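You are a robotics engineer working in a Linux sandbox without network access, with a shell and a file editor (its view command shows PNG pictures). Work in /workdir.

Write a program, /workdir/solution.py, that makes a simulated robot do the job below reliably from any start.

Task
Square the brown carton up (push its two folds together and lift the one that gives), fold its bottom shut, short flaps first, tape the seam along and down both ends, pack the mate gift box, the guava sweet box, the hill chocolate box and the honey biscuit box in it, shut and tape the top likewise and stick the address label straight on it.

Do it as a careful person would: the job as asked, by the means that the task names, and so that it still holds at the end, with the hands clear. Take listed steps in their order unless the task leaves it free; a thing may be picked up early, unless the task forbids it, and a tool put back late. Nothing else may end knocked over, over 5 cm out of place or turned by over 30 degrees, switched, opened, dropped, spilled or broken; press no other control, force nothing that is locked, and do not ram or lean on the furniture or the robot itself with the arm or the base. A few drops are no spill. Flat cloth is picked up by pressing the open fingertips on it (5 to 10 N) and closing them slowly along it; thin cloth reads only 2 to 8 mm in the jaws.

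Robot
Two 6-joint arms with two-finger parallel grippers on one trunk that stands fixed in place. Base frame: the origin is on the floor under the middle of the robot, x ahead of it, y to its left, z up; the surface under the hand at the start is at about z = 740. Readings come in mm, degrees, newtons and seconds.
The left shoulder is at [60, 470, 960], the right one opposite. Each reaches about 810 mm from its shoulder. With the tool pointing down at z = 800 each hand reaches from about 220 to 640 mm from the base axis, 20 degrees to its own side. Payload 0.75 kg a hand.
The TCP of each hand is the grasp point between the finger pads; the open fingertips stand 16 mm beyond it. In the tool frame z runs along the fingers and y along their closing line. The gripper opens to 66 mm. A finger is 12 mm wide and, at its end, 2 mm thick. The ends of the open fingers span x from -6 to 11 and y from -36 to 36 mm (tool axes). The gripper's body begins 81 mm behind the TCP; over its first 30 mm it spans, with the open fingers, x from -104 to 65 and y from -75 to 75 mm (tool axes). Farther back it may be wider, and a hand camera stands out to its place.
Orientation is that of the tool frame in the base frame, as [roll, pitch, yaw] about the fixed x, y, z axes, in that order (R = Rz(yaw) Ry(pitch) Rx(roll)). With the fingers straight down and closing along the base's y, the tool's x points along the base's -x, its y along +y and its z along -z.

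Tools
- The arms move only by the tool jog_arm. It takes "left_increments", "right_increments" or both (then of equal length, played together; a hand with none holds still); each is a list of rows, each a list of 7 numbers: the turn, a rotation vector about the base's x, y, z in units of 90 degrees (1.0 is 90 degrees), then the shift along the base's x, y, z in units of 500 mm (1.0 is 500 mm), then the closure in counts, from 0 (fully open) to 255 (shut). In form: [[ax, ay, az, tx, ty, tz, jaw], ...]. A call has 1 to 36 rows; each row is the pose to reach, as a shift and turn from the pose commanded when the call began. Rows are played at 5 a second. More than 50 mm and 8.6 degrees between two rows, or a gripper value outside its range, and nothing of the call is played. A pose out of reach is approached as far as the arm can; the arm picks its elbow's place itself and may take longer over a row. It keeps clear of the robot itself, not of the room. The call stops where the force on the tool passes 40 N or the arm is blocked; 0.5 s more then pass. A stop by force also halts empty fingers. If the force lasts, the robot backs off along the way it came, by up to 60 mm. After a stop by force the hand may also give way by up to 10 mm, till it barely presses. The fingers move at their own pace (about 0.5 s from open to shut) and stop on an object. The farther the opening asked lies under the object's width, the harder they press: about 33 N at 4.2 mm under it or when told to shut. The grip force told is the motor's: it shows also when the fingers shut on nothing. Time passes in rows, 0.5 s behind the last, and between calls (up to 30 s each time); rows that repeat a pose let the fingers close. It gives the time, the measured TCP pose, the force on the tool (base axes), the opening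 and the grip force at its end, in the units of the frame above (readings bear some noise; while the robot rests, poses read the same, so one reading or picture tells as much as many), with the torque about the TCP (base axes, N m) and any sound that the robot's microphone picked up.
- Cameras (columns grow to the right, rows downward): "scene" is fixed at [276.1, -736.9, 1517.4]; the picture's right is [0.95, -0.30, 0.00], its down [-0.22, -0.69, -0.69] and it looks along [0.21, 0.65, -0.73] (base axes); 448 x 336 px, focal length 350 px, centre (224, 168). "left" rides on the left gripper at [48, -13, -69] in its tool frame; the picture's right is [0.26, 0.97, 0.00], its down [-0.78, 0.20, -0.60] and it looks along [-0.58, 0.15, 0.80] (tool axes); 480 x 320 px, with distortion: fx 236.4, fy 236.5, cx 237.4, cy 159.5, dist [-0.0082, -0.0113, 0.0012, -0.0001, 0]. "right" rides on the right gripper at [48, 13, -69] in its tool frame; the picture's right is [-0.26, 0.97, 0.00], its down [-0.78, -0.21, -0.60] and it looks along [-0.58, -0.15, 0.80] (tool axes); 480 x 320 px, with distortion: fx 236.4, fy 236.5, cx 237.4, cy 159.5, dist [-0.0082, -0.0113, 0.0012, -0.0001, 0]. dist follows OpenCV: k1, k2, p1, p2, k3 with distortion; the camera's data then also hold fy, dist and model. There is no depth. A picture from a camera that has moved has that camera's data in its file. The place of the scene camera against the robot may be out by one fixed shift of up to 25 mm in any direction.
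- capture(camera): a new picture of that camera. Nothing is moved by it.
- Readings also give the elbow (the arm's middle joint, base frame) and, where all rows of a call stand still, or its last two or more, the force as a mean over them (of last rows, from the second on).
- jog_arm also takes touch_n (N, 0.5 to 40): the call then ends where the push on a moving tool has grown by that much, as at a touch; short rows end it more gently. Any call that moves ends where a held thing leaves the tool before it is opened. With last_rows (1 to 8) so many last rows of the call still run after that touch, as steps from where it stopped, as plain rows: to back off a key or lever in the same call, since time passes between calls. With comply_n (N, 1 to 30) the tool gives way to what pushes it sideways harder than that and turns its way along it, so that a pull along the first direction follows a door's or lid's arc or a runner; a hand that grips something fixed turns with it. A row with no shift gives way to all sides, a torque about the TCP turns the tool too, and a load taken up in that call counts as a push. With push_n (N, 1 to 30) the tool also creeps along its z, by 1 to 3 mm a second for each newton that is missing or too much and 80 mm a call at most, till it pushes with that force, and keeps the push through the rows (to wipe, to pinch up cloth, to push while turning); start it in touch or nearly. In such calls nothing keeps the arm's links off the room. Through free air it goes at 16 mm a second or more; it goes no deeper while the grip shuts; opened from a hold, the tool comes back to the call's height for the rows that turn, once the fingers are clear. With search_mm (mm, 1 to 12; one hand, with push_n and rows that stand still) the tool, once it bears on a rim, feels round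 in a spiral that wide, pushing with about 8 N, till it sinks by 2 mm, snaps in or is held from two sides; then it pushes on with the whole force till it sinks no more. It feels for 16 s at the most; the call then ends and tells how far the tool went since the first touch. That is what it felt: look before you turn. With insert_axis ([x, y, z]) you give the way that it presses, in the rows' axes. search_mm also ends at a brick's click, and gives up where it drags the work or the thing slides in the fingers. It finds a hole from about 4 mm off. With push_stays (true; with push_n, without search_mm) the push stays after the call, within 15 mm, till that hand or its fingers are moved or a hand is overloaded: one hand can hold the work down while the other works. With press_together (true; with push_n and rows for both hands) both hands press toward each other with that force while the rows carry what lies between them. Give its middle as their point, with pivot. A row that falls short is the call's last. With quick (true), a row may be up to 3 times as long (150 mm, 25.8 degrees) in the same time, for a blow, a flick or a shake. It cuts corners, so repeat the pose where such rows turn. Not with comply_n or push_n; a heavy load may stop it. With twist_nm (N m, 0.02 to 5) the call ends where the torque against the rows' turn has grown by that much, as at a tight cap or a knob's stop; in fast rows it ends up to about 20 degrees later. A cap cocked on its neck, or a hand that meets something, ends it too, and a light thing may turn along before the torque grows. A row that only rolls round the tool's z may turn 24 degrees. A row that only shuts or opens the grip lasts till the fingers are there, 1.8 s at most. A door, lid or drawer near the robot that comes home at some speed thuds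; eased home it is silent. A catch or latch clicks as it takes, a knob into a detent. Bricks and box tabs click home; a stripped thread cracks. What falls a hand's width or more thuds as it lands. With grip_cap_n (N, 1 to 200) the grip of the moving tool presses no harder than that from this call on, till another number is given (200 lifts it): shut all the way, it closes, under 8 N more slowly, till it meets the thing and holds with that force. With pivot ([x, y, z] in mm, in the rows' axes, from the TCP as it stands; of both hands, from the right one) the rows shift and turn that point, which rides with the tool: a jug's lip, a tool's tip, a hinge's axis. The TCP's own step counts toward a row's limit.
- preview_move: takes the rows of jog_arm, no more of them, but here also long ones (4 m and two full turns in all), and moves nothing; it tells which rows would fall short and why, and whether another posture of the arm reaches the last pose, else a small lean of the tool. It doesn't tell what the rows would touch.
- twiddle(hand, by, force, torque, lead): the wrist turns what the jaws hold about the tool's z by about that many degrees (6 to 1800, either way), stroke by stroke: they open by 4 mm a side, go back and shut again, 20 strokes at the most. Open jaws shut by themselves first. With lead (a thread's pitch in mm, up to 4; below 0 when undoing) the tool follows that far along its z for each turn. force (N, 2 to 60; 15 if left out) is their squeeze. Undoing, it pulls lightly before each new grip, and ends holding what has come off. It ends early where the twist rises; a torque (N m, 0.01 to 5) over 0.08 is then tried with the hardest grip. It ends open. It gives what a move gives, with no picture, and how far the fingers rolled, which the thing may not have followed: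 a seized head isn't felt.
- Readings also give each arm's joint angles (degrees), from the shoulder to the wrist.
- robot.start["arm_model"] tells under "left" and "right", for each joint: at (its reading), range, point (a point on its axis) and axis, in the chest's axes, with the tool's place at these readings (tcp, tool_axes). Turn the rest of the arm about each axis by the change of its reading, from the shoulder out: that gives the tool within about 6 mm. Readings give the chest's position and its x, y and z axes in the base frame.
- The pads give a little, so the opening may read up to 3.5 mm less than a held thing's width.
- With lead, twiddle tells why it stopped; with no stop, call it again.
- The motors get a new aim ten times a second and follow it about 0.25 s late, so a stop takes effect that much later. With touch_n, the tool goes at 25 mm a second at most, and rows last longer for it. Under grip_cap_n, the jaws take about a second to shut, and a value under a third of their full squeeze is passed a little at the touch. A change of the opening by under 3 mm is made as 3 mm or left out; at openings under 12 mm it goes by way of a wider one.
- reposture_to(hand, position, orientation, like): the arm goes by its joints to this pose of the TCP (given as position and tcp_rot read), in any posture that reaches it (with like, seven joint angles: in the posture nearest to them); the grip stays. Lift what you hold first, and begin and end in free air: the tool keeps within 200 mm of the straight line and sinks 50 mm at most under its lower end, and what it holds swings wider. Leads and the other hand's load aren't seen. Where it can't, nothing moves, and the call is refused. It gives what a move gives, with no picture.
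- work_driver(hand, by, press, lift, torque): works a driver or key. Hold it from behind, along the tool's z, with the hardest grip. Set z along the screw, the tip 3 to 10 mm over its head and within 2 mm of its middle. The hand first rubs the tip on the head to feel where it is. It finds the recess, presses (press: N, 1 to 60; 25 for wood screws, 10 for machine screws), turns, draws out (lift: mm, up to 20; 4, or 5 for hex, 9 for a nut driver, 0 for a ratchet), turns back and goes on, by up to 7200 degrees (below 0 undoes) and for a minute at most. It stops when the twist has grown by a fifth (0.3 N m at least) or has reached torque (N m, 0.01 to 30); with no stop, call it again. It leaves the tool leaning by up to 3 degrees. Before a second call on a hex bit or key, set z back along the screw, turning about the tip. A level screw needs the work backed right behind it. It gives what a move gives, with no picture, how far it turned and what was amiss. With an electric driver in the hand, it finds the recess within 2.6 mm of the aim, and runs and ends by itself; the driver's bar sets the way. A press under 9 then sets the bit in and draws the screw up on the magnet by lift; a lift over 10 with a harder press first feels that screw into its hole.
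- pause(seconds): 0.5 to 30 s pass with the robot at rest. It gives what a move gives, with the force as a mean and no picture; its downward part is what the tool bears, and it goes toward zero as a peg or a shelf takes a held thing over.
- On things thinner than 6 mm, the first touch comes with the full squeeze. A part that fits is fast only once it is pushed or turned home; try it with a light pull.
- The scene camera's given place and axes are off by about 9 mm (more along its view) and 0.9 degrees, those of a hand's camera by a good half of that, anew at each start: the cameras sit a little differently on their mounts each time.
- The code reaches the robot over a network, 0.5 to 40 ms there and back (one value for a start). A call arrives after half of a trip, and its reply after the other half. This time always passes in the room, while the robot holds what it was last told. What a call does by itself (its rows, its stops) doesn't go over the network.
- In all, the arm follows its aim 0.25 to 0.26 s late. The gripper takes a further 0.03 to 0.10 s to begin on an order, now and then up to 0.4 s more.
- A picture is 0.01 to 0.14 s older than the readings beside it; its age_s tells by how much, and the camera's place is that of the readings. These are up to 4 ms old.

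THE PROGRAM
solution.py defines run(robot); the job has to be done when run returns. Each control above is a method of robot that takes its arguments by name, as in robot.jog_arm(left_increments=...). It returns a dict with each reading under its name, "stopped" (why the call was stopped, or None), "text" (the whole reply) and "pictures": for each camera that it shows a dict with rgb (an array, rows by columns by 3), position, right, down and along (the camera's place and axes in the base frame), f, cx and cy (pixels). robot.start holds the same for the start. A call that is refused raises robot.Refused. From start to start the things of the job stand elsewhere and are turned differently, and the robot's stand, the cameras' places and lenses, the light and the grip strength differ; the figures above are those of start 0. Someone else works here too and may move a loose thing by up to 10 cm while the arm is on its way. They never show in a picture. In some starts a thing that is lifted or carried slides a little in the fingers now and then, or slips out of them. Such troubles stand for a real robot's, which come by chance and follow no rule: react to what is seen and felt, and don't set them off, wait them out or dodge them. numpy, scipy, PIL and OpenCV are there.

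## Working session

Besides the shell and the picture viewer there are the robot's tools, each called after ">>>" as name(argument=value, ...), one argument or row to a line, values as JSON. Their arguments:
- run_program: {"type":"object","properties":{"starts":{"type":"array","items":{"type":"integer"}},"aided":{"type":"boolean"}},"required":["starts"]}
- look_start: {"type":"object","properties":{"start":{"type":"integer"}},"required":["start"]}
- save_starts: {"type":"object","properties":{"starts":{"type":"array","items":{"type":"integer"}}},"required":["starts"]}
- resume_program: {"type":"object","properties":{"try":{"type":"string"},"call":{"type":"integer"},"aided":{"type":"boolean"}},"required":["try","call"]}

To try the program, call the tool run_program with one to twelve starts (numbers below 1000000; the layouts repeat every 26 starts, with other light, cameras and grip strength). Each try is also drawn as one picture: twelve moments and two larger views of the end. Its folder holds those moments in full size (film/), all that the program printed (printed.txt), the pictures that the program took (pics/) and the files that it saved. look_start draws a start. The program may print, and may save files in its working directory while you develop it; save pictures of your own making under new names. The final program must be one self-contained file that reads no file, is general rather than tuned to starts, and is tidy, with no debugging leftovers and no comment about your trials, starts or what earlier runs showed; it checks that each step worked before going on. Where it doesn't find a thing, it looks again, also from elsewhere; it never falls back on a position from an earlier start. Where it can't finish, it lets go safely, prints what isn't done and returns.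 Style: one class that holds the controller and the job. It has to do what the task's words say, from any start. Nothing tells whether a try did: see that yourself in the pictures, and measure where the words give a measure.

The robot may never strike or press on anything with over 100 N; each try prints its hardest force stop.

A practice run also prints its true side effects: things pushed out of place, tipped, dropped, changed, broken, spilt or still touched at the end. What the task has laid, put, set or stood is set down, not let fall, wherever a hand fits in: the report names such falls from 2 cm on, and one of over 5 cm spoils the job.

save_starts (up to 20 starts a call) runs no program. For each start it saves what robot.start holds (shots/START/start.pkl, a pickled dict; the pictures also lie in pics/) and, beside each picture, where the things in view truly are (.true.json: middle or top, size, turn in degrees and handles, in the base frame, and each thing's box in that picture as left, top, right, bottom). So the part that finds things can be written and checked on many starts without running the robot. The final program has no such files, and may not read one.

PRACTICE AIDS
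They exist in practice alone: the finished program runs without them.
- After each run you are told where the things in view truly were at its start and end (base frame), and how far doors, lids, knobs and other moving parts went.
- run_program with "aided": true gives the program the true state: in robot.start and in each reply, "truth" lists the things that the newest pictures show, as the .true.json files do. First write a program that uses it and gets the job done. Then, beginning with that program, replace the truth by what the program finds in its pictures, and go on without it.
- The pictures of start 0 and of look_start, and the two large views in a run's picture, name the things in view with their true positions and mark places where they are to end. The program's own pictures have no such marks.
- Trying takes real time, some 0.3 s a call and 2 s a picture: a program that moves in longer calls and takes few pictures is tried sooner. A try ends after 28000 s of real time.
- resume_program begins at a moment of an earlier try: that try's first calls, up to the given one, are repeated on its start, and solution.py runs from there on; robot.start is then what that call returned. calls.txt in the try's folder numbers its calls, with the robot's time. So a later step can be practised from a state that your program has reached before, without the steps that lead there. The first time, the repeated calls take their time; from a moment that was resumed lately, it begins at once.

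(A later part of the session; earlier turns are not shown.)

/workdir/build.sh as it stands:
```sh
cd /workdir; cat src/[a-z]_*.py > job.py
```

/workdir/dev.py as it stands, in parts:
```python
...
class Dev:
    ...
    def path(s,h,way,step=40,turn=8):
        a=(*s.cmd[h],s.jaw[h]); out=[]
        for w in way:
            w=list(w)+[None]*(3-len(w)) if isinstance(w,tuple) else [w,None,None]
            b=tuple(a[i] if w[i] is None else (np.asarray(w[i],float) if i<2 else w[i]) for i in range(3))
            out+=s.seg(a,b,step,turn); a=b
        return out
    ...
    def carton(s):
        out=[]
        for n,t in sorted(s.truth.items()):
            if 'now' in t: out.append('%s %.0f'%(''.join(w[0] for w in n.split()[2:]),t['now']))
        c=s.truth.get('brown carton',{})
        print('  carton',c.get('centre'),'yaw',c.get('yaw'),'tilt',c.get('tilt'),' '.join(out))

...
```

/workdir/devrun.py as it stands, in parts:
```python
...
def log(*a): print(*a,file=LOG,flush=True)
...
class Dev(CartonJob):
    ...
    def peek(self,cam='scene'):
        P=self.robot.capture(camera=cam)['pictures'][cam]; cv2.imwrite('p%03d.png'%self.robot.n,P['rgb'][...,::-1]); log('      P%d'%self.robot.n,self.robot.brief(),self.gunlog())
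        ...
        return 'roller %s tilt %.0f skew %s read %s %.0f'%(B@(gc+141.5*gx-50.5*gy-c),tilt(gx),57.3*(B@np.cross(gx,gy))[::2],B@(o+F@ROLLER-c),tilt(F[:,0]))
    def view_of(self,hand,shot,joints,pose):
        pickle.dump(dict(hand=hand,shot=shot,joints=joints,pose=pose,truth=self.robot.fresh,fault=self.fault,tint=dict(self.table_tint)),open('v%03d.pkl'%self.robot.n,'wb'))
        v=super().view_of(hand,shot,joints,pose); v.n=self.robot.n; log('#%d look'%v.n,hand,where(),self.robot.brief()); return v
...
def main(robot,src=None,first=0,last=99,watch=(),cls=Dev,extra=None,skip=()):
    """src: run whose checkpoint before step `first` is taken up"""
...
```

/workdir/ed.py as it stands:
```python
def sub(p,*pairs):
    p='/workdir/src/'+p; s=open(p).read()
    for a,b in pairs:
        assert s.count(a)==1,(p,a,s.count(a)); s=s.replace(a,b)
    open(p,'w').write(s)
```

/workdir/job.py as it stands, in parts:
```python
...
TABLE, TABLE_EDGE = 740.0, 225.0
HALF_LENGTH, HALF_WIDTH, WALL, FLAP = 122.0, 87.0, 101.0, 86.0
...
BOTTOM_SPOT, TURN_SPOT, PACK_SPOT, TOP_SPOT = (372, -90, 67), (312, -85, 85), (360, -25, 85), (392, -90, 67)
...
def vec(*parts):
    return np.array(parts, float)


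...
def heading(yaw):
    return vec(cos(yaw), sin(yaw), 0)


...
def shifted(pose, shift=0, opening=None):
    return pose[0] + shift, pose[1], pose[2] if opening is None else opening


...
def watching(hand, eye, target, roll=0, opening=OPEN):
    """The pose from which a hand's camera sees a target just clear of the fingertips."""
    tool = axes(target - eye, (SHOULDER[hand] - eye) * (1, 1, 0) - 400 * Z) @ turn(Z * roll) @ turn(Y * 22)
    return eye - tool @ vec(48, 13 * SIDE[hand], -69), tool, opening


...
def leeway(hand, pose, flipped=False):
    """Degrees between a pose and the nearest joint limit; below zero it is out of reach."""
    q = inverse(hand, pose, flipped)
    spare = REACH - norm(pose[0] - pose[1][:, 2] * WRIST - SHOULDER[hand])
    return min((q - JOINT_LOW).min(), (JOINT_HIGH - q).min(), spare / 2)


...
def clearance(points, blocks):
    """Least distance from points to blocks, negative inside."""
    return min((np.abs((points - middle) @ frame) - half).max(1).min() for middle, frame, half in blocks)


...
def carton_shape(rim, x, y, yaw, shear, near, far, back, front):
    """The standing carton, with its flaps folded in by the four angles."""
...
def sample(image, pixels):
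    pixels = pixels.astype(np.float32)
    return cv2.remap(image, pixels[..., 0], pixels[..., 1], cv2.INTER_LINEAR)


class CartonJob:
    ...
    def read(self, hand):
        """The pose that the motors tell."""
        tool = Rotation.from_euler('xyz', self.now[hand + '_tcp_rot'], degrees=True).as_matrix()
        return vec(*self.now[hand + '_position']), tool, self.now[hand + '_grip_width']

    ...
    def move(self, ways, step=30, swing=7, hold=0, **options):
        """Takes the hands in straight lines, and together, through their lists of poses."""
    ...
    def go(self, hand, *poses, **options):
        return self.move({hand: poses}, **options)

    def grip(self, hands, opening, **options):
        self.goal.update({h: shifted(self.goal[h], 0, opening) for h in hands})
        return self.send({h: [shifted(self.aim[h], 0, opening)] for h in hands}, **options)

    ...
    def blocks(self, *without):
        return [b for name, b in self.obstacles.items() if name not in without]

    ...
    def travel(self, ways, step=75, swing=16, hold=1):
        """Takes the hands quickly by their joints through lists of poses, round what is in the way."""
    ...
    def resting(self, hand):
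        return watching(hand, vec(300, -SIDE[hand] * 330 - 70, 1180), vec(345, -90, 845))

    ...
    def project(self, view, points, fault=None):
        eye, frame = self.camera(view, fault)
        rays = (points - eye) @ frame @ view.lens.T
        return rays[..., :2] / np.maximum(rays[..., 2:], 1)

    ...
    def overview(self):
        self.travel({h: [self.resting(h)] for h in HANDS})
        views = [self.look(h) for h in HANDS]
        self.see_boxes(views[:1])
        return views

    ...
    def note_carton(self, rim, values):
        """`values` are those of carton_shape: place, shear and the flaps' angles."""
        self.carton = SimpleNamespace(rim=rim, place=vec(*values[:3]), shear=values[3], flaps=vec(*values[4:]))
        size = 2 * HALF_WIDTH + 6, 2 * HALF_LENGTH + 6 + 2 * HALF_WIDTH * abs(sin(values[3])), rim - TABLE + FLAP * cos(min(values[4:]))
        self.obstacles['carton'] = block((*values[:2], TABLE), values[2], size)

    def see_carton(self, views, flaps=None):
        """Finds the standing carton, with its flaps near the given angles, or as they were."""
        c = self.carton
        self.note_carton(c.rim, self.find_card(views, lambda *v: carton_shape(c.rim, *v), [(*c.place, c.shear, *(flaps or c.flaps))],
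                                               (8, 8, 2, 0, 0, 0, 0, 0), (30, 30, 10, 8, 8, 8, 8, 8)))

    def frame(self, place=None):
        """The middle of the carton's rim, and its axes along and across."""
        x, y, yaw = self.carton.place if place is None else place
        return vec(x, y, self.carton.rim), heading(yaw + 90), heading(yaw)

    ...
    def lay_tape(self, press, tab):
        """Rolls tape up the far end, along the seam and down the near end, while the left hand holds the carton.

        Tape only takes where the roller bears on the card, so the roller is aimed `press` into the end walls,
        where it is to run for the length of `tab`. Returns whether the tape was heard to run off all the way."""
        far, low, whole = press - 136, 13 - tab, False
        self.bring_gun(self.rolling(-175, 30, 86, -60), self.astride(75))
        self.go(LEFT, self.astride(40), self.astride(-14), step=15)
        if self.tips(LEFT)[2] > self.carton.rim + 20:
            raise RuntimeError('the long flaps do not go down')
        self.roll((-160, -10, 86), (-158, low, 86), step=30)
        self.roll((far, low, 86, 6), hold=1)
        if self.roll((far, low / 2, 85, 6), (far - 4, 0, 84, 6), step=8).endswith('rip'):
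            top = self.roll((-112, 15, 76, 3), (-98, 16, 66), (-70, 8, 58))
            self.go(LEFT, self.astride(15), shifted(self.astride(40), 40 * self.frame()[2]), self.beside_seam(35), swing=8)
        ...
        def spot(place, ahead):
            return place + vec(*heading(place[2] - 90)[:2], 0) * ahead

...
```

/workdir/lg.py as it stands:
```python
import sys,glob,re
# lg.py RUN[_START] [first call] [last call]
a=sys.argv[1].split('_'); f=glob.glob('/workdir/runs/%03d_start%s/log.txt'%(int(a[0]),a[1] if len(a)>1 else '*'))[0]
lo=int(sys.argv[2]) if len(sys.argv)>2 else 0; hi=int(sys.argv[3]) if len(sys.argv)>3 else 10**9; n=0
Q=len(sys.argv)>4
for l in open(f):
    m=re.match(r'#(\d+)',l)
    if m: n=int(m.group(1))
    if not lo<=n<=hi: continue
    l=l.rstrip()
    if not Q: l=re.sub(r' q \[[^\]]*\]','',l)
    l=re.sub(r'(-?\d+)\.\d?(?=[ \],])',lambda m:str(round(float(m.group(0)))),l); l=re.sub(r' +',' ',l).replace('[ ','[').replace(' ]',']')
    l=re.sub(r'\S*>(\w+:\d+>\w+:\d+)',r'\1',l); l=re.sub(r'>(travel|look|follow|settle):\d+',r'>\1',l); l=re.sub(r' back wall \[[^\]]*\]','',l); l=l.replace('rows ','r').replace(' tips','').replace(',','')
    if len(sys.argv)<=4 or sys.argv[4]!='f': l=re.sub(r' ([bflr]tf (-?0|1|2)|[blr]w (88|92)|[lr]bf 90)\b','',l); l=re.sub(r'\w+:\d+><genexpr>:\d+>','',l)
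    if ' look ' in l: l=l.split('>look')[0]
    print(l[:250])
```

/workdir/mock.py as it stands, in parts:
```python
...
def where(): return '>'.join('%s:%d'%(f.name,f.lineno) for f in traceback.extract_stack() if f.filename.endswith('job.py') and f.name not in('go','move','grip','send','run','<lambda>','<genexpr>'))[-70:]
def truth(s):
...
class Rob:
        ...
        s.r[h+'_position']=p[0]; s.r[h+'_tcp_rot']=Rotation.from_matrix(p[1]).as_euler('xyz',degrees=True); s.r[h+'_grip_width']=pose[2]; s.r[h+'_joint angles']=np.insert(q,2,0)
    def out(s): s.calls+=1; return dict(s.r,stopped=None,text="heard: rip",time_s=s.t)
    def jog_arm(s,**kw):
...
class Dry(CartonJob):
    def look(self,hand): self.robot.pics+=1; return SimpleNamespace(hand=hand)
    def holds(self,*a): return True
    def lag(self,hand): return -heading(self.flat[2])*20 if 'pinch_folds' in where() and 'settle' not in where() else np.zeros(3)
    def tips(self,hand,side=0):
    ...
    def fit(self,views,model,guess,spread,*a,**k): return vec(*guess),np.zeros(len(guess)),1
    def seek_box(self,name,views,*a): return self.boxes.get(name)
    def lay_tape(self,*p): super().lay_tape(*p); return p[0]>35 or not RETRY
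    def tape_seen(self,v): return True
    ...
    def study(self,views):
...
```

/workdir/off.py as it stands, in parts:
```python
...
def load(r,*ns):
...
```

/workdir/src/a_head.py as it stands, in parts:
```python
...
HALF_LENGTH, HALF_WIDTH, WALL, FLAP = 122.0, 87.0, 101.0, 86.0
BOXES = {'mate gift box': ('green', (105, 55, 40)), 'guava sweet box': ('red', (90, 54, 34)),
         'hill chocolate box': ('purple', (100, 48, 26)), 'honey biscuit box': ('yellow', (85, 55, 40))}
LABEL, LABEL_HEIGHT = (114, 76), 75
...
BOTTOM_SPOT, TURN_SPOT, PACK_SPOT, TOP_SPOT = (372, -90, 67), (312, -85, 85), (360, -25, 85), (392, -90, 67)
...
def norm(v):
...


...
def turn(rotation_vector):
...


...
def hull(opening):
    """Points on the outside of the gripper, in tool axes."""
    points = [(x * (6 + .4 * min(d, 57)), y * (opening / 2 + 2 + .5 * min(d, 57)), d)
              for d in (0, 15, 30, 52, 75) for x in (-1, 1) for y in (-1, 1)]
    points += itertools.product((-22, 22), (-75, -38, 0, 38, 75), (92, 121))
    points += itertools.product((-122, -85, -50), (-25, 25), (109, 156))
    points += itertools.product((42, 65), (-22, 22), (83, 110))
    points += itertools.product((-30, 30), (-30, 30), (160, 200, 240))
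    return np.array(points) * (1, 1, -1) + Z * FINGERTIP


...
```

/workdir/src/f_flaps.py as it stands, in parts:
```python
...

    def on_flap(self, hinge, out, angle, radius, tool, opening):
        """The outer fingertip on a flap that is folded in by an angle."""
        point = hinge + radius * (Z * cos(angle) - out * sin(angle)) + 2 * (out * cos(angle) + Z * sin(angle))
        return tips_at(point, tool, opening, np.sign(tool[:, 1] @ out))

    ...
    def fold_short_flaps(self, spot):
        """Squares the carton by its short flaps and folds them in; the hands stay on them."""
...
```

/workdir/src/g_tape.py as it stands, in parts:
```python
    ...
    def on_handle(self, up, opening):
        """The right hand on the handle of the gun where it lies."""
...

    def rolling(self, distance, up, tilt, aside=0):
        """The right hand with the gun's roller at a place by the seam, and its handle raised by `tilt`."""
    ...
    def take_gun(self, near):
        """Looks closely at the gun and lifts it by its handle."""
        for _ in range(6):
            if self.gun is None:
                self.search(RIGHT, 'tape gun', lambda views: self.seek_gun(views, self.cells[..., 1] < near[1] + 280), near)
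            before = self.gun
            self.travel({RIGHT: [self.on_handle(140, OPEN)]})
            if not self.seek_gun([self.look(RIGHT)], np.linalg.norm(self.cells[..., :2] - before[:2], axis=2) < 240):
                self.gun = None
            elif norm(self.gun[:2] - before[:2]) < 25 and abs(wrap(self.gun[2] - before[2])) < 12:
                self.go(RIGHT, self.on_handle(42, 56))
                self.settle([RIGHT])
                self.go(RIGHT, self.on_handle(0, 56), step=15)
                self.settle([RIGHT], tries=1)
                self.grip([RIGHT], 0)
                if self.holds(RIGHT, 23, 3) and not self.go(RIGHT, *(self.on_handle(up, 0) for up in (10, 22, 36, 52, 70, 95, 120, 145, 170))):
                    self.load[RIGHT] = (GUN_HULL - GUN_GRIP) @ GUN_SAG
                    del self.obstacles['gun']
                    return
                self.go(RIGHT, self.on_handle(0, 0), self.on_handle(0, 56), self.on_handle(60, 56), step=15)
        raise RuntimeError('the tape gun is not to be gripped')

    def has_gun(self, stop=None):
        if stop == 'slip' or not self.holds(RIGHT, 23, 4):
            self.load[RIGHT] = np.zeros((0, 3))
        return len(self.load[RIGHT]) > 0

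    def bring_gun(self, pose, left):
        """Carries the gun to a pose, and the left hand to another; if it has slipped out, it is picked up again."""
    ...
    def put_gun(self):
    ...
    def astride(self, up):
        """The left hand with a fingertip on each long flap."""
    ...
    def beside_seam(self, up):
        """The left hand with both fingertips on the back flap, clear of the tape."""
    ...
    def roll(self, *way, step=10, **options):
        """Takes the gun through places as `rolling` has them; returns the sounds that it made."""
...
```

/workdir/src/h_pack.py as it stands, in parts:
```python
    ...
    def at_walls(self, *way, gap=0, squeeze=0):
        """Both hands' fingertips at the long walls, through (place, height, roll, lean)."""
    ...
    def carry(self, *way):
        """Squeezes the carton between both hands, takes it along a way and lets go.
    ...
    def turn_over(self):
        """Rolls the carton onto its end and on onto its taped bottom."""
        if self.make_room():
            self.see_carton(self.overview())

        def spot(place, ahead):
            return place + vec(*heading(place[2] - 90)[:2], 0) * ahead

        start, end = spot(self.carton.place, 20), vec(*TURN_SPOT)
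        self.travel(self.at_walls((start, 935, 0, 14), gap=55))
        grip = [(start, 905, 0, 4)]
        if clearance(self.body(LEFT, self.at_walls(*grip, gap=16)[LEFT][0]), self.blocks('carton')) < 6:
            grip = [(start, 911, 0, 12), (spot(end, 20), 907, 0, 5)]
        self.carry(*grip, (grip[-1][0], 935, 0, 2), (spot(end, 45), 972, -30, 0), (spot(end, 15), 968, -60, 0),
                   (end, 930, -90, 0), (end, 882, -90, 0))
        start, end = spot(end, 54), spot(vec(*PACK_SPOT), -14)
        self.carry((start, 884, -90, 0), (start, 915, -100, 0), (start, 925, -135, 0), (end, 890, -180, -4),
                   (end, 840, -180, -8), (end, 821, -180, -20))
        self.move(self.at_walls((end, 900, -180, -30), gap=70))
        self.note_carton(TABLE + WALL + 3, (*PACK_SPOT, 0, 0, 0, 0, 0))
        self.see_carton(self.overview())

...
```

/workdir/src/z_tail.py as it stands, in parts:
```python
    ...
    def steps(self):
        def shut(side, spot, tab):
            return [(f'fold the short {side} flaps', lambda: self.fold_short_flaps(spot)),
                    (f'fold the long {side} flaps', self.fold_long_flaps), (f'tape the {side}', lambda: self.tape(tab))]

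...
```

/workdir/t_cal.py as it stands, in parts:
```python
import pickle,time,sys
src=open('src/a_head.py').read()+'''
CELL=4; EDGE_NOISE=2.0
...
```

View /workdir/view/a.png

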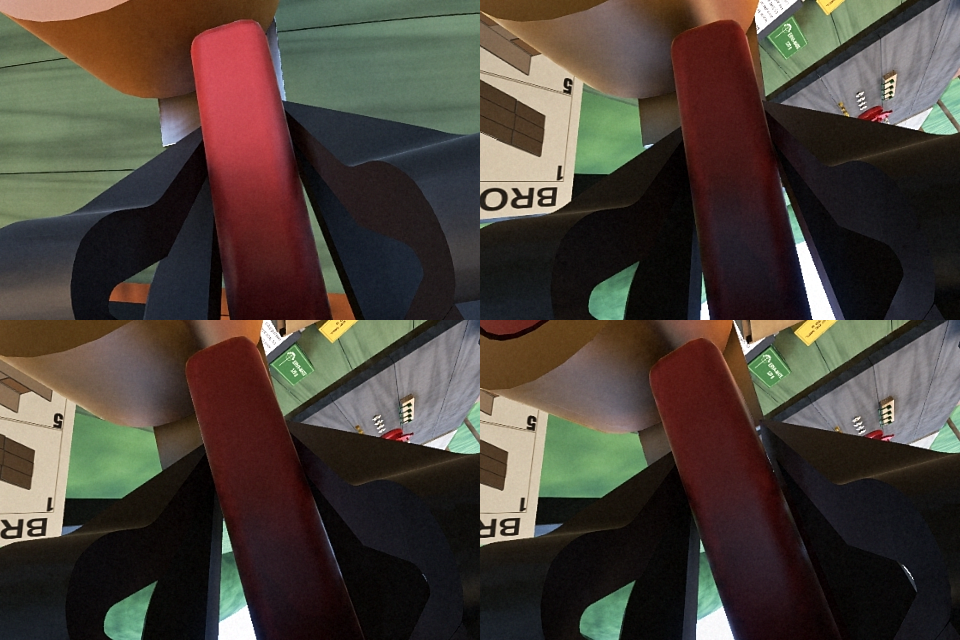

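```bash
cd /workdir; python3 - <<'E'
s=open('src/g_tape.py').read()
a=s.index('    def lay_tape(')
s=s[:a]+'''    def start_tape(self, low):
        """Presses the roller on the far end till the tape is heard to run off. Returns where it is aimed, or None."""
        self.roll((-160, -10, 96), step=30)
        for aim in (-86, -76, -68):
            self.roll((-158, low, 100), step=30)
            self.roll((aim, low, 100, 6), hold=1)
            if 'rip' in self.roll((aim, low + 27, 100, 6), step=7):
                return aim
            self.roll((-158, low + 27, 100), step=25)
        self.roll((-160, 0, 96), (-175, 30, 90, -60), step=25)
        return None

    def roll_along(self, aim):
        """Rolls over the far edge and along the seam, till the roller drops over the near edge. Returns where that was."""
        self.roll((aim, 0, 100, 6), (aim - 8, 12, 98, 5), (aim - 8, 21, 96, 4), (aim - 8, 8, 90, 2), (-62, 4, 66), step=8)
        self.go(LEFT, self.astride(15), shifted(self.astride(40), 40 * self.frame()[2]), self.beside_seam(35), swing=8)
        self.go(LEFT, self.beside_seam(-14), step=14)
        self.roll((-30, 2, 60, -3), (40, -2, 52, -3), (90, -5, 40, -3), (112, -5, 34, -3), step=14)
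        level = self.lag(RIGHT)[2]
        for edge in range(122, 175, 7):
            self.roll((edge, -5, 32, -3), step=7)
            if self.lag(RIGHT)[2] > level + 5:
                break
        return edge

    def end_tape(self, edge, low):
        """Rolls down the near end, and raises the handle till the blade cuts. Returns whether it was heard to."""
        self.roll((edge, 0, 26), (edge - 4, 2, 22), (114, -1, 22), (105, -5, 22), (105, low, 22), step=7)
        cut = any('snap' in self.roll((105, low, tilt - 20), (108, low, tilt - 10), (120, low, tilt - 4), (140, low, tilt), step=7)
                  for tilt in (54, 64))
        self.roll((165, -20, 58), (175, 10, 58), (175, 70, 58), (175, 70, 58, -100), step=25)
        return cut

    def lay_tape(self, tab):
        """Rolls tape up the far end, along the seam and down the near end, while the left hand holds the carton.

        Tape only takes where the roller bears hard on the card, so the roller is aimed well into the carton;
        the jaws and the joints give. Returns whether a strip was laid and cut."""
        self.bring_gun(self.rolling(-175, 30, 90, -60), self.astride(75))
        self.go(LEFT, self.astride(40), self.astride(-14), step=15)
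        if self.tips(LEFT)[2] > self.carton.rim + 20:
            raise RuntimeError('the long flaps do not go down')
        aim = self.start_tape(15 - tab)
        laid = aim is not None and self.end_tape(self.roll_along(aim), 26 - tab)
        self.go(LEFT, shifted(self.goal[LEFT], 65 * Z))
        return laid

    def taped(self, view, start, end):
        """The share of a line that is orange in a view: as red as the card beside it, but less blue."""
        points = np.linspace(start, end, 20) + vec(0, -58, 58)[:, None, None] * self.frame()[2]
        line, *card = np.log(sample(view.rgb, self.project(view, points)) + 8)
        red, _, blue = (line - np.median(np.vstack(card), 0)).T
        return ((red > -.3) & (red - blue > .2)).mean()

    def tape_seen(self):
        """The least share that is seen to be taped, of the seam and of the tab on the near end."""
        middle, along, across = self.frame()
        self.note_carton(self.carton.rim, (*self.carton.place, 0, 90, 90, 90, 90))
        self.travel({LEFT: [watching(LEFT, middle + 235 * along + 150 * across + 190 * Z, middle + 50 * along)]})
        view, c = self.look(LEFT), self.carton
        place = self.fit([view], lambda v: [('card', carton_shape(c.rim, *v, 0, *c.flaps))], c.place, (10, 10, 3), (10, 6, 4))[0]
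        middle, along, _ = self.frame(place)
        end = middle + (HALF_LENGTH + 2) * along
        return min(self.taped(view, middle - 108 * along + 2 * Z, middle + 112 * along + 2 * Z), self.taped(view, end - 10 * Z, end - 30 * Z))

    def tape(self, tab):
        self.take_gun(vec(450, -520, TABLE))
        self.gun_home = self.gun
        taped = any(self.lay_tape(tab) and self.tape_seen() > share for share in (.87, .8, .6))
        self.put_gun()
        self.see_carton(self.overview(), (90, 90, 90, 90))
        if not taped:
            raise RuntimeError('the tape does not lie all along the seam')
'''
open('src/g_tape.py','w').write(s)
E
PYTHONPATH=. python3 - <<'E'
from ed import sub
sub('g_tape.py',("""                self.grip([RIGHT], 0)
                if self.holds(RIGHT, 23, 3) and not self.go(RIGHT, *(self.on_handle(up, 0) for up in (10, 22, 36, 52, 70, 95, 120, 145, 170))):
""","""                self.grip([RIGHT], 0, grip_cap_n=20)
                lifted = self.holds(RIGHT, 23, 3) and not self.go(RIGHT, *(self.on_handle(up, 0) for up in (10, 22, 36, 52, 70, 95, 120, 145, 170)))
                self.grip([RIGHT], 0, grip_cap_n=200)
                if lifted:
"""),
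('''"""Looks closely at the gun and lifts it by its handle."""''','''"""Looks closely at the gun and lifts it, at first with a light grip, so that it sags as far as it ever will."""'''),
("not self.holds(RIGHT, 23, 4):","not self.holds(RIGHT, 25, 8):"))
E
sh build.sh; sed -n 70,140p mock.py
```

```text
        return p
    def cover(self,views,shape,guess,strides): return vec(*guess)
    def fit(self,views,model,guess,spread,*a,**k): return vec(*guess),np.zeros(len(guess)),1
    def seek_box(self,name,views,*a): return self.boxes.get(name)
    def lay_tape(self,*p): super().lay_tape(*p); return p[0]>35 or not RETRY
    def tape_seen(self,v): return True
    def seek_gun(self,*a): return True
    def seek_label(self,*a): return True
    def study(self,views):
        T=self.T
        if 'brown carton' in T: c=T['brown carton']; self.flat=vec(*(vec(*c['centre'])-122*heading(c['yaw']))[:2],c['yaw'])
        else: c=T['brown carton back wall']; self.flat=vec(*(vec(*c['centre'])-292*heading(-90))[:2],-90)
        for n,(col,size) in BOXES.items():
            t=T.get(n,dict(centre=(400,290,0),yaw=0)); self.note_box(n,SimpleNamespace(foot=vec(*t['centre'][:2],TABLE),yaw=t['yaw'],size=size))
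        t=T['address label']; self.label=vec(*t['centre'][:2],t['yaw']+90)
        self.note_label()
        t=T.get('red tape gun',dict(centre=(460,self.flat[1]-540,0),yaw=15)); self.gun=vec(*t['centre'][:2],t['yaw']); self.obstacles['gun']=block((*self.gun[:2],TABLE),self.gun[2],(307,125,58))
        x,y=self.cells[...,0],self.cells[...,1]; self.tabletop=(x>215)&(x<760)&(y<480); self.keep_free=self.body(LEFT,self.at_folds(*self.flat_spot(-90))[LEFT]); self.floor=self.tabletop&((self.cells-vec(*self.flat[:2],TABLE))@heading(self.flat[2])<0)
if __name__=='__main__':
  for n in map(int,sys.argv[1:]):
    r=Rob(n); j=Dry(r); r.j=j; j.T=truth(n); print('start',n); out=[]
    try:
        for k_,(name,step) in enumerate(j.steps()):
            if os.environ.get("SKIP") and 7<=k_<12: continue
            t,c=r.t,time.process_time(); step(); name=='make room' and print('   ',[(*b.foot[:2].astype(int).tolist(),int(b.yaw),j.well_placed(k,b)) for k,b in j.boxes.items()]); name[:6]=='square' and print('    flat',j.flat,round(j.flat_cost(*j.flat))); out.append('%s %.0f+%.0f'%(name.split()[0]+name.split()[-1][:3],r.t-t,time.process_time()-c))
    except Exception as e: print('  FAILED',name,repr(e),where() or traceback.format_exc()[-400:] if not isinstance(e,RuntimeError) else '')
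    print('   t %.0f calls %d pics %d'%(r.t,r.calls,r.pics),'; '.join(out))
```

```bash
cd /workdir; python3 - <<'E'
s=open('mock.py').read()
s=s.replace('text="heard: rip"','text="heard: rip, snap"').replace("    def lay_tape(self,*p): super().lay_tape(*p); return p[0]>35 or not RETRY\n    def tape_seen(self,v): return True\n","    def taped(self,*a): return 1\n")
s=s.replace("    def lag(self,hand): return ","    def lag(self,hand): return Z*9*((self.goal[RIGHT][0]-self.rolling(135,-5,32)[0])@self.frame()[1]>0) if 'roll_along' in where() else ")
open('mock.py','w').write(s)
E
time python3 mock.py 0 17 | cut -c1-230
```

```text
start 0
    [(315, 300, 90, True), (315, 165, 90, True), (405, 210, 90, True), (497, 194, -89, True)]
  FAILED square the carton up RuntimeError('the carton does not open') 
   t 157 calls 106 pics 39 findthi 9+1; makeroo 30+0
start 17
    [(345, 300, 90, True), (315, 165, 90, True), (555, 180, 90, True), (446, 164, 9, True)]
   square_up:1108>pinch_folds:1052 left label -2 [373. -75. 764.]
   square_up:1108>pinch_folds:1053>feel_down:441 left label -2 [373. -75. 760.]
  FAILED square the carton up RuntimeError('the carton does not open') 
   t 159 calls 107 pics 37 findthi 9+1; makeroo 32+1
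real	0m14.779s
user	0m14.861s
sys	0m0.075s
```

```bash
cd /workdir; python3 - <<'E'
s=open('mock.py').read()
s=s.replace("if 'pinch_folds' in where() and 'settle' not in where() else np.zeros(3)","if ('pinch_folds' in where() or 'raise_fold' in where()) and 'settle' not in where() else np.zeros(3)")
open('mock.py','w').write(s)
E
time python3 mock.py 0 17 | cut -c1-250
```

```text
start 0
    [(315, 300, 90, True), (315, 165, 90, True), (405, 210, 90, True), (497, 194, -89, True)]
    flat [381. -15. -90.] 2
   tape:1410>lay_tape:1384>start_tape:1344>roll:1339 right reach -3 [ 568. -170. 1121.] [ 21.  35.  35.  31.  84. -41.]
   tape:1410>lay_tape:1384>start_tape:1346>roll:1339 right reach -1 [ 575. -176. 1097.] [ 19.  36.  39.  33.  82. -42.]
   t 432 calls 235 pics 47 findthi 9+1; makeroo 30+1; squareup 40+2; standup 19+1; foldfla 14+0; foldfla 25+1; tapebot 67+2; turnove 29+1; packbox 61+1; foldfla 13+0; foldfla 25+1; tapetop 66+1; stickon 35+0
start 17
    [(345, 300, 90, True), (315, 165, 90, True), (555, 180, 90, True), (446, 164, 9, True)]
   square_up:1108>pinch_folds:1052 left label -2 [373. -75. 764.]
   square_up:1108>pinch_folds:1053>feel_down:441 left label -2 [373. -75. 760.]
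    flat [370. -93. -90.] 56
   tape:1410>lay_tape:1384>start_tape:1344>roll:1339 right reach -3 [ 566. -170. 1122.] [ 21.  35.  36.  31.  84. -41.]
   tape:1410>lay_tape:1384>start_tape:1346>roll:1339 right reach -1 [ 574. -176. 1098.] [ 19.  35.  39.  33.  82. -43.]
   t 426 calls 232 pics 45 findthi 9+1; makeroo 32+1; squareup 34+1; standup 19+0; foldfla 14+0; foldfla 25+1; tapebot 67+1; turnove 29+1; packbox 60+1; foldfla 13+0; foldfla 25+1; tapetop 66+1; stickon 34+0
real	0m22.670s
user	0m22.742s
sys	0m0.115s
```

```bash
cd /workdir; PYTHONPATH=. python3 - <<'E'
from ed import sub
sub('g_tape.py',("self.roll((-160, -10, 96), step=30)","self.roll((-160, -10, 90), step=30)"),("self.roll((-158, low, 100), step=30)","self.roll((-157, low, 95), step=30)"),
("self.roll((-158, low + 27, 100), step=25)","self.roll((-157, low + 27, 92), step=25)"),("self.roll((-160, 0, 96), (-175, 30, 90, -60), step=25)","self.roll((-160, 0, 88), (-175, 30, 86, -60), step=25)"),
("self.rolling(-175, 30, 90, -60), self.astride(75)","self.rolling(-175, 30, 86, -60), self.astride(75)"))
E
sh build.sh; python3 mock.py 0 | cut -c1-250
python3 - <<'E'
s=open('devrun.py').read()
s=s.replace("    def view_of(self,hand,shot,joints,pose):","""    def taped(self,view,a,b):
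        r=super().taped(view,a,b); log('   taped %.2f'%r,view.n); return r
    def roll(self,*a,**k):
        r=super().roll(*a,**k)
        if self.gunwatch: self.peek('right')
        log('      M %.2f w %.1f ff %.0f'%(vec(*self.now['right_moment'])@self.frame()[2],self.read(RIGHT)[2],self.now['right_finger_force'])); return r
    gunwatch=False
    def tape(self,tab):
        try: super().tape(tab)
        finally:
            if not len(self.load[RIGHT]):
                m,a,b=self.frame(); self.travel({RIGHT:[watching(RIGHT,m-215*a-190*b+130*Z,m-90*a-20*Z)]}); self.peek('right'); os.rename('p%03d.png'%self.robot.n,'far%d.png'%tab); self.travel({RIGHT:[self.resting(RIGHT)]})
    def view_of(self,hand,shot,joints,pose):""")
open('devrun.py','w').write(s)
E
python3 - <<'E'
from job import *
for spot,rim in((BOTTOM_SPOT,927),(TOP_SPOT,844)):
    m=vec(*spot[:2],rim); a=heading(spot[2]+90); b=heading(spot[2])
    print(leeway(RIGHT,watching(RIGHT,m-215*a-190*b+130*Z,m-90*a-20*Z)),leeway(LEFT,watching(LEFT,m+235*a+150*b+190*Z,m+50*a)))
E
grep -n "fresh" devrun.py | head -3; grep -c . runs/090_start6/log.txt; grep "^#25[5-7]" -A1 runs/090_start6/log.txt | cut -c1-250
```

```text
start 0
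    [(315, 300, 90, True), (315, 165, 90, True), (405, 210, 90, True), (497, 194, -89, True)]
    flat [381. -15. -90.] 2
   t 432 calls 235 pics 47 findthi 9+1; makeroo 30+1; squareup 40+2; standup 19+1; foldfla 14+0; foldfla 25+1; tapebot 67+2; turnove 29+1; packbox 61+1; foldfla 13+0; foldfla 25+1; tapetop 66+1; stickon 35+0
11.901147306270161 62.00067039230271
13.187694716118358 69.19384409261367
13:    def __init__(s,robot,n=0): s.r=robot; s.start=robot.start; s.Refused=robot.Refused; s.n=n; s.truth={}; s.wall={}; s.fresh={}; s.note(robot.start)
15:        s.fresh={t['name']:t for t in r.get('truth') or []}; s.truth.update(s.fresh)
21:        f=s.fresh; out=[]
595
#255 t343 ambda>:1531>tape:1365><genexpr>:1365>lay_tape:1330>roll:1316 rows 7 | r tips [ 500.4 -136.9 1059.8] lag [-11.2  18.7   9. ] F [14.1  2.1 -2.3] w 22.1 q [ 30  15  77  24  56 -45] 
      T front [406.0, -11.0, 876.0] 158.0 90 back wall [334.0, -169.0, 876.0]   bbf 88 btf 3 bw 92 fbf 90 lbf 90 rbf 90 rtf 0 rw 88 roller [-137.4   -7.2  -58.2] tilt 80 skew [1.7 0.5] read [-122.   -10.7  -56.3] 85
#256 t344 ambda>:1531>tape:1365><genexpr>:1365>lay_tape:1331>roll:1316 rows 7 | r tips [ 495.6 -133.8 1106.8] lag [-8.9 16.6  9.5] F [-2.6 -6.4 -9. ] w 22.1 q [ 31  14  68  20  63 -41] ['heard: rip']
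      T front [406.0, -11.0, 876.0] 158.0 90 back wall [334.0, -169.0, 876.0]   bbf 88 btf 3 bw 92 fbf 90 lbf 90 rbf 90 rtf 0 rw 88 roller [-136.3   -6.6  -10.7] tilt 78 skew [1.5 0.7] read [-121.4  -10.    -9.6] 83
#257 t348 ambda>:1531>tape:1365><genexpr>:1365>lay_tape:1332>roll:1316 rows 14 | r tips [ 370.9  -77.8 1114.4] lag [ 1.8  1.6 -2.7] F [4.7 5.3 4.4] w 21.8 q [ 59  -2  93 -24  46  -9] ['heard: rip']
      T front [406.0, -10.0, 876.0] 158.0 90 back wall [334.0, -168.0, 876.0]   bbf 90 btf 2 bw 92 fbf 90 lbf 90 rbf 90 rtf 0 rw 88 roller [-72.    0.6  11.8] tilt 55 skew [ 0.  -0.1] read [-67.1  -1.9  11.1] 58
```

```bash
cd /workdir; python3 lg.py 090_6 273 292 | sed 's/turn_over:[0-9]*>//; s/ \(bbf\|lbf\|fbf\|rbf\|rw\) -\?[0-9]*//g' | cut -c1-200; ls runs/090_start6/p2*.png
```

```text
#273 look right overview:947
 fit see_boxes:752>seek_box:738 [345 300 740 90] -> [345 300 740 90] sd [20 20 2 10] agree 0.00
 fit see_boxes:752>seek_box:738 [555 180 740 90] -> [555 182 740 90] sd [1 1 2 1] agree 0.83
 fit see_boxes:752>seek_box:738 [454 154 740 101] -> [454 156 740 101] sd [1 1 1 1] agree 1.00
 fit see_boxes:752>seek_box:738 [345 165 740 90] -> [345 165 740 90] sd [20 20 2 10] agree 0.00
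 fit see_carton:1150>find_card:960 [368 -87 68 -1 90 90 90 90] -> [368 -88 68 -1 90 90 85 89] sd [1 0 0 1 8 8 2 3] agree 0.94
== step 7 turn it over: call 273 sim 384 wall 1371
#274 t387 travel r12 | l [442 38 934] lag [0 2 0] F [-7 3 1] w 66 | r [326 -232 934] lag [4 1 1] F [0 -1 2] w 65.6
 T front [406 -10 876] 158 90
#275 t388 carry:1387 r3 | l [423 2 903] lag [4 1 2] F [-7 5 3] w 66 | r [341 -196 904] lag [5 3 1] F [-2 -2 4] w 65.6
 T front [406 -10 876] 158 90
#276 t389 carry:1388 r3 | l [418 -13 903] lag [-6 -6 2] F [-6 10 4] w 66 | r [349 -182 906] lag [2 6 -1] F [-5 -8 4] w 65.6
 T front [408 -12 876] 157 90
#277 t390 carry:1390 r4 | l [418 -13 903] lag [-49 -35 4] F [-2 24 2] w 66 | r [349 -182 907] lag [-1 15 4] F [-10 -19 -1] w 65.6
 T front [408 -12 877] 157 90
#278 t391 carry:1390 r2 | l [419 -13 928] lag [-50 -36 8] F [15 11 -6] w 66 | r [350 -181 936] lag [-3 14 4] F [-3 -16 -6] w 65.6
 T front [409 -12 901] 157 89
#279 t393 carry:1390 r6 | l [366 1 968] lag [-33 -22 6] F [6 13 -5] w 66 | r [348 -181 972] lag [-12 18 1] F [-2 -16 -5] w 65.6
 T front [370 -4 938] 175 89
#280 t395 carry:1390 r5 | l [339 3 966] lag [-32 -18 5] F [7 13 -4] w 66 | r [318 -178 969] lag [-10 15 1] F [4 -16 -3] w 65.6
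 T front [357 -4 939] 175 89
#281 t396 carry:1390 r5 | l [322 4 932] lag [-28 -16 2] F [3 17 2] w 66 | r [304 -178 932] lag [-10 15 0] F [1 -18 3] w 65.6
 T front [352 -4 916] -143 90
#282 t398 carry:1390 r4 | l [322 5 886] lag [-27 -18 3] F [-5 27 8] w 66 | r [302 -177 885] lag [-7 14 0] F [-8 -22 9] w 65.0
 T front [351 -3 869] -118 89
#283 t399 carry:1393 r4 | l [321 18 882] lag [0 3 0] F [3 -3 -4] w 66 | r [298 -190 882] lag [5 0 0] F [2 2 2] w 65.6
 T front [341 -3 863] -95 88
#284 t400 carry:1387 r3 | l [374 15 884] lag [2 1 0] F [-4 3 3] w 66 | r [351 -197 885] lag [6 2 -1] F [-4 0 3] w 65.6
 T front [341 -3 863] -95 88
#285 t401 carry:1388 r2 | l [375 0 884] lag [-6 -4 1] F [-4 9 5] w 66 | r [354 -184 886] lag [2 7 -1] F [-5 -8 4] w 65.3
 T front [346 -3 865] -107 88
#286 t402 carry:1390 r3 | l [376 -1 888] lag [-33 -22 2] F [4 18 -3] w 66 | r [355 -183 885] lag [-10 20 1] F [-1 -21 0] w 65.0
 T front [348 -3 868] -96 89
#287 t403 carry:1390 r3 | l [374 -1 919] lag [-33 -23 1] F [8 13 -6] w 66 | r [356 -182 915] lag [-12 19 2] F [2 -18 -8] w 65.3
 T front [350 -3 894] -8 90
#288 t405 carry:1390 r5 | l [371 0 927] lag [-30 -23 3] F [4 14 -3] w 66 | r [354 -182 922] lag [-10 20 4] F [4 -16 -8] w 65.6
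 T front [354 -3 888] -7 89
#289 t407 carry:1390 r7 | l [349 64 886] lag [-20 -18 9] F [2 16 -5] w 66 | r [338 -119 891] lag [-13 21 4] F [-7 -27 4] w 65.6
 T front [364 55 843] -6 87
#290 t409 carry:1390 r4 | l [340 64 847] lag [0 0 0] F [-1 1 0] w 66 | r [332 -121 841] lag [0 0 0] F [1 -1 0] w 66 ['stopped in row 4 (left hand): the force on the tool passed its limit at 40 N (the 
 T front [359 56 802] -5 90
FAILED at call 290 ~~~~~~~~~~~^^
 File "/workdir/job.py" line 1411 in turn_over
 self.carry((start 884 -90 0) (start 915 -100 0) (start 925 -135 0) (end 890 -180 -4)
 ~~~~~~~~~~^^^^^^^^^^^^^^^^^^^^^^^^^^^^^^^^^^^^^^^^^^^^^^^^^^^^^^^^^^^^^^^^^^^^^^^^^^^^^^^^^^^^^^^^^^
 (end 840 -180 -8) (end 821 -180 -20))
 ^^^^^^^^^^^^^^^^^^^^^^^^^^^^^^^^^^^^^^^^^^^^
 File "/workdir/job.py" line 1392 in carry
 raise RuntimeError('the carton has slipped')
RuntimeError: the carton has slipped

 P291 front [359 56 802] -5 90
runs/090_start6/p291.png
```

```bash
cd /workdir; python3 - <<'E'
import cv2,numpy as np
I=cv2.imread('runs/090_start6/p291.png'); J=cv2.imread('runs/090_start6/film/11_409s.png')
cv2.imwrite('view/a.png',np.hstack([cv2.resize(I[20:220,60:300],None,fx=2.5,fy=2.5,interpolation=cv2.INTER_CUBIC),cv2.resize(J[20:220,120:400],None,fx=2.5,fy=2.5,interpolation=cv2.INTER_CUBIC)]))
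E
grep "^#290" runs/090_start6/log.txt | cut -c1-600; grep -o "force stop.*" runs/090_start6/*.txt | head -3; tail -3 runs/090_start6/calls.txt | cut -c1-400
```

```text
#290 t409 turn_over:1411>carry:1390 rows 4 | l tips [340.5  64.4 847. ] lag [-0.  0. -0.] F [-1.   1.4 -0.1] w 65.6 q [  32   42  114  111   72 -158] | r tips [ 331.9 -120.6  841.1] lag [-0. -0. -0.] F [ 0.8 -1.  -0.5] w 65.6 q [  28   37  131  124   75 -170] ['stopped in row 4 (left hand): the force on the tool passed its limit at 40 N (the readings are from after the stop); the commanded pose is now the mea']
289 407.0 s jog_arm
290 408.8 s jog_arm
291 408.8 s capture
```

View /workdir/view/a.png

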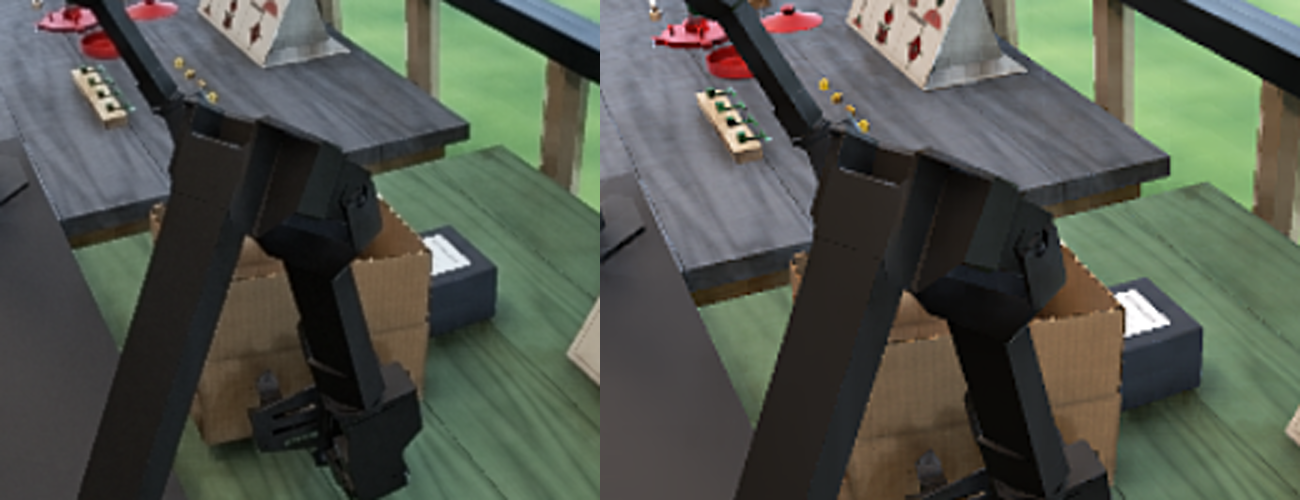

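```bash
cd /workdir; cat > clr.py <<'E'
from mock import *
out=[]
for n in range(26):
    r=Rob(n); j=Dry(r); r.j=j; j.T=truth(n); j.study([])
    B=[j.obstacles['feeder'],j.obstacles['label']]; row=[]
    for sp in BOTTOM_SPOT,PACK_SPOT,(360,-85,85),TOP_SPOT:
        P=np.array([vec(*sp[:2],z)+heading(sp[2]+90)*a+heading(sp[2])*b for a in np.linspace(-124,124,15) for b in np.linspace(-89,89,11) for z in (780,815)])
        row.append(round(clearance(P,B)))
    out.append('%d:%s%s'%(n,j.label.astype(int),row))
print('; '.join(out))
E
python3 clr.py
```

```text
0:[590  80   0][67, 42, 49, 63]; 1:[603  21 -13][34, 47, 43, 26]; 2:[615 -40  16][38, 52, 53, 19]; 3:[623 -37   2][46, 71, 74, 26]; 4:[565  43 -12][40, 13, 25, 32]; 5:[641 112  30][131, 102, 132, 114]; 6:[540  30   0][17, -4, -1, 13]; 7:[572  84   4][61, 26, 47, 54]; 8:[613 -59  28][23, 46, 46, 5]; 9:[549 110   5][70, 14, 50, 66]; 10:[577  72  19][53, 30, 50, 48]; 11:[590 130   0][99, 42, 77, 96]; 12:[655 160   2][139, 110, 123, 135]; 13:[613 115  14][95, 76, 91, 89]; 14:[621 104  16][89, 82, 98, 83]; 15:[630  72  -5][78, 80, 74, 70]; 16:[490 180   0][107, 59, 115, 100]; 17:[540  30   0][17, -4, -1, 13]; 18:[540  80   0][49, -4, 27, 46]; 19:[594 -27 -30][14, 34, 28, -4]; 20:[629 136  -8][127, 68, 101, 120]; 21:[623  36  -1][56, 75, 74, 45]; 22:[551  63 -28][60, -1, 30, 50]; 23:[614 117 -16][120, 57, 93, 112]; 24:[607 130  -1][108, 57, 79, 101]; 25:[538 149  14][93, 34, 74, 87]
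```

```bash
cd /workdir; PYTHONPATH=. python3 - <<'E'
from ed import sub
sub('f_flaps.py',("""    def on_flap(self, hinge""","""    def spot_near(self, spot):
        \"\"\"A place for the standing carton, drawn back from `spot` as far as the label's feeder demands.\"\"\"
        def cost(place):
            points = np.array([turn(Z * place[2]) @ vec(a, b, 0) for a in np.linspace(-89, 89, 9) for b in np.linspace(-124, 124, 11)])
            gap = clearance(points + (*place[:2], TABLE + LABEL_HEIGHT), self.blocks('table', 'carton', *BOXES))
            return norm(place - spot) + 4 * max(0, 18 - gap)

        return min((vec(*spot) - (x, y, 0) for x in (0, 7, 14, 21) for y in (0, 10, 20)), key=cost)

    def on_flap(self, hinge"""))
sub('z_tail.py',("self.fold_short_flaps(spot))","self.fold_short_flaps(self.spot_near(spot)))"))
sub('h_pack.py',("""        start, end = spot(end, 54), spot(vec(*PACK_SPOT), -14)
        self.carry((start, 884, -90, 0), (start, 915, -100, 0), (start, 925, -135, 0), (end, 890, -180, -4),
                   (end, 840, -180, -8), (end, 821, -180, -20))
        self.move(self.at_walls((end, 900, -180, -30), gap=70))
        self.note_carton(TABLE + WALL + 3, (*PACK_SPOT, 0, 0, 0, 0, 0))
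""","""        place = self.spot_near(PACK_SPOT)
        start, end = spot(end, 54), spot(place, -14)
        landing = vec(end[0], *TURN_SPOT[1:])
        self.carry((start, 884, -90, 0), (start, 915, -100, 0), (start, 925, -135, 0), (landing, 890, -180, -4),
                   (landing, 842, -180, -8), (landing, 822, -180, -20), (landing, 824, -180, -30), (end, 824, -180, -30))
        self.move(self.at_walls((end, 900, -180, -34), gap=70))
        self.note_carton(TABLE + WALL + 3, (*place, 0, 0, 0, 0, 0))
"""))
sub('a_head.py',("points += itertools.product((42, 65), (-22, 22), (83, 110))","points += itertools.product((42, 72), (-22, 22), (83, 110))"))
E
sh build.sh; time sh mall.sh; for k in $(seq 0 25); do grep -v "^    \[\|^    flat\|^   t " /tmp/m$k.txt | cut -c1-150 | sed 's/[a-z_]*:[0-9]*>\(.*>.*>\)/\1/'| tr '\n' ';' | cut -c1-700; echo; done
```

```text
start 0;

start 1;

start 2;

start 3;

start 4;

start 5;

start 6;   square_up:1108>pinch_folds:1052 left label -4 [373. -75. 763.];   square_up:1108>pinch_folds:1053>feel_down:441 left label 0 [373. -75. 759.];   turn_over:1466>carry:1443 right reach -2 [ 306. -177.  850.] [  22.   34.  139.  114.   80. -175.];   fold_long_flaps:1256>trap_short_flaps:1246 hands -4 left part [ -4.  78. -74.] right part [ -22.   78. -105.] left at [299. -70. 858.];

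start 7;   make_room:947>park:932>take_box:891 left label -2 [472.   5. 775.];   stick_label:1554>take_label:1534 left label 0 [519. 106. 828.];

start 8;   make_room:947>park:934 left table 0 [330. 164. 766.];   make_room:947>park:935>put_box:913 left table 0 [330. 164. 766.];   place_flat:1033>make_room:947>park:934 left table -1 [285. 164. 766.];   place_flat:1033>make_room:947>park:935>put_box:913 left table -1 [285. 164. 766.];   stick_label:1554>take_label:1532 left label 0 [556. -60. 833.];

start 9;   stick_label:1554>take_label:1534 left label -1 [496. 132. 827.];

start 10;

start 11;   stick_label:1554>take_label:1534 left label 0 [540. 157. 828.];

start 12;

start 13;

start 14;

start 15;

start 16;   square_up:1108>pinch_folds:1052 right gun -16 [ 361. -393.  765.];   square_up:1108>pinch_folds:1053>feel_down:441 right gun -20 [ 361. -393.  761.];   square_up:1108>pinch_folds:1056 right gun -5 [ 363. -392.  777.];   square_up:1108>pinch_folds:1059 right gun -4 [ 367. -380.  777.];   stick_label:1554>take_label:1534 left label -2 [440. 208. 824.];

start 17;   square_up:1108>pinch_folds:1052 left label -2 [373. -75. 764.];   square_up:1108>pinch_folds:1053>feel_down:441 left label -2 [373. -75. 760.];   turn_over:1466>carry:1443 right reach -1 [ 307. -176.  850.] [  22.   35.  138.  113.   80. -175.];

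start 18;   make_room:947>park:933>travel:500 left label -4 [446. 134. 850.];   square_up:1108>pinch_folds:1052 left label -4 [373. -24. 762.];   square_up:1108>pinch_folds:1053>feel_down:441 left label 0 [373. -24. 758.];   turn_over:1466>carry:1443 right reach -1 [ 308. -176.  849.] [  22.   35.  138.  114.   80. -175.];   stick_label:1554>take_label:1534 left label -1 [489. 107. 827.];

start 19;   make_room:947>park:934 left table 0 [269. 195. 772.];   make_room:947>park:935>put_box:913 left table 0 [269. 195. 772.];

start 20;

start 21;

start 22;   turn_over:1466>carry:1443 right reach -2 [ 307. -177.  848.] [  22.   35.  138.  114.   80. -175.];

start 23;

start 24;

start 25;   stick_label:1554>take_label:1534 left label -2 [481. 162. 826.];

real	2m37.131s
user	5m8.925s
sys	0m1.806s
```

```bash
cd /workdir; cat > solution.py <<'E'
import sys; sys.path.insert(0,'/workdir'); from devrun import *
def run(robot): main(robot)
E
```

```text
(no output)
```

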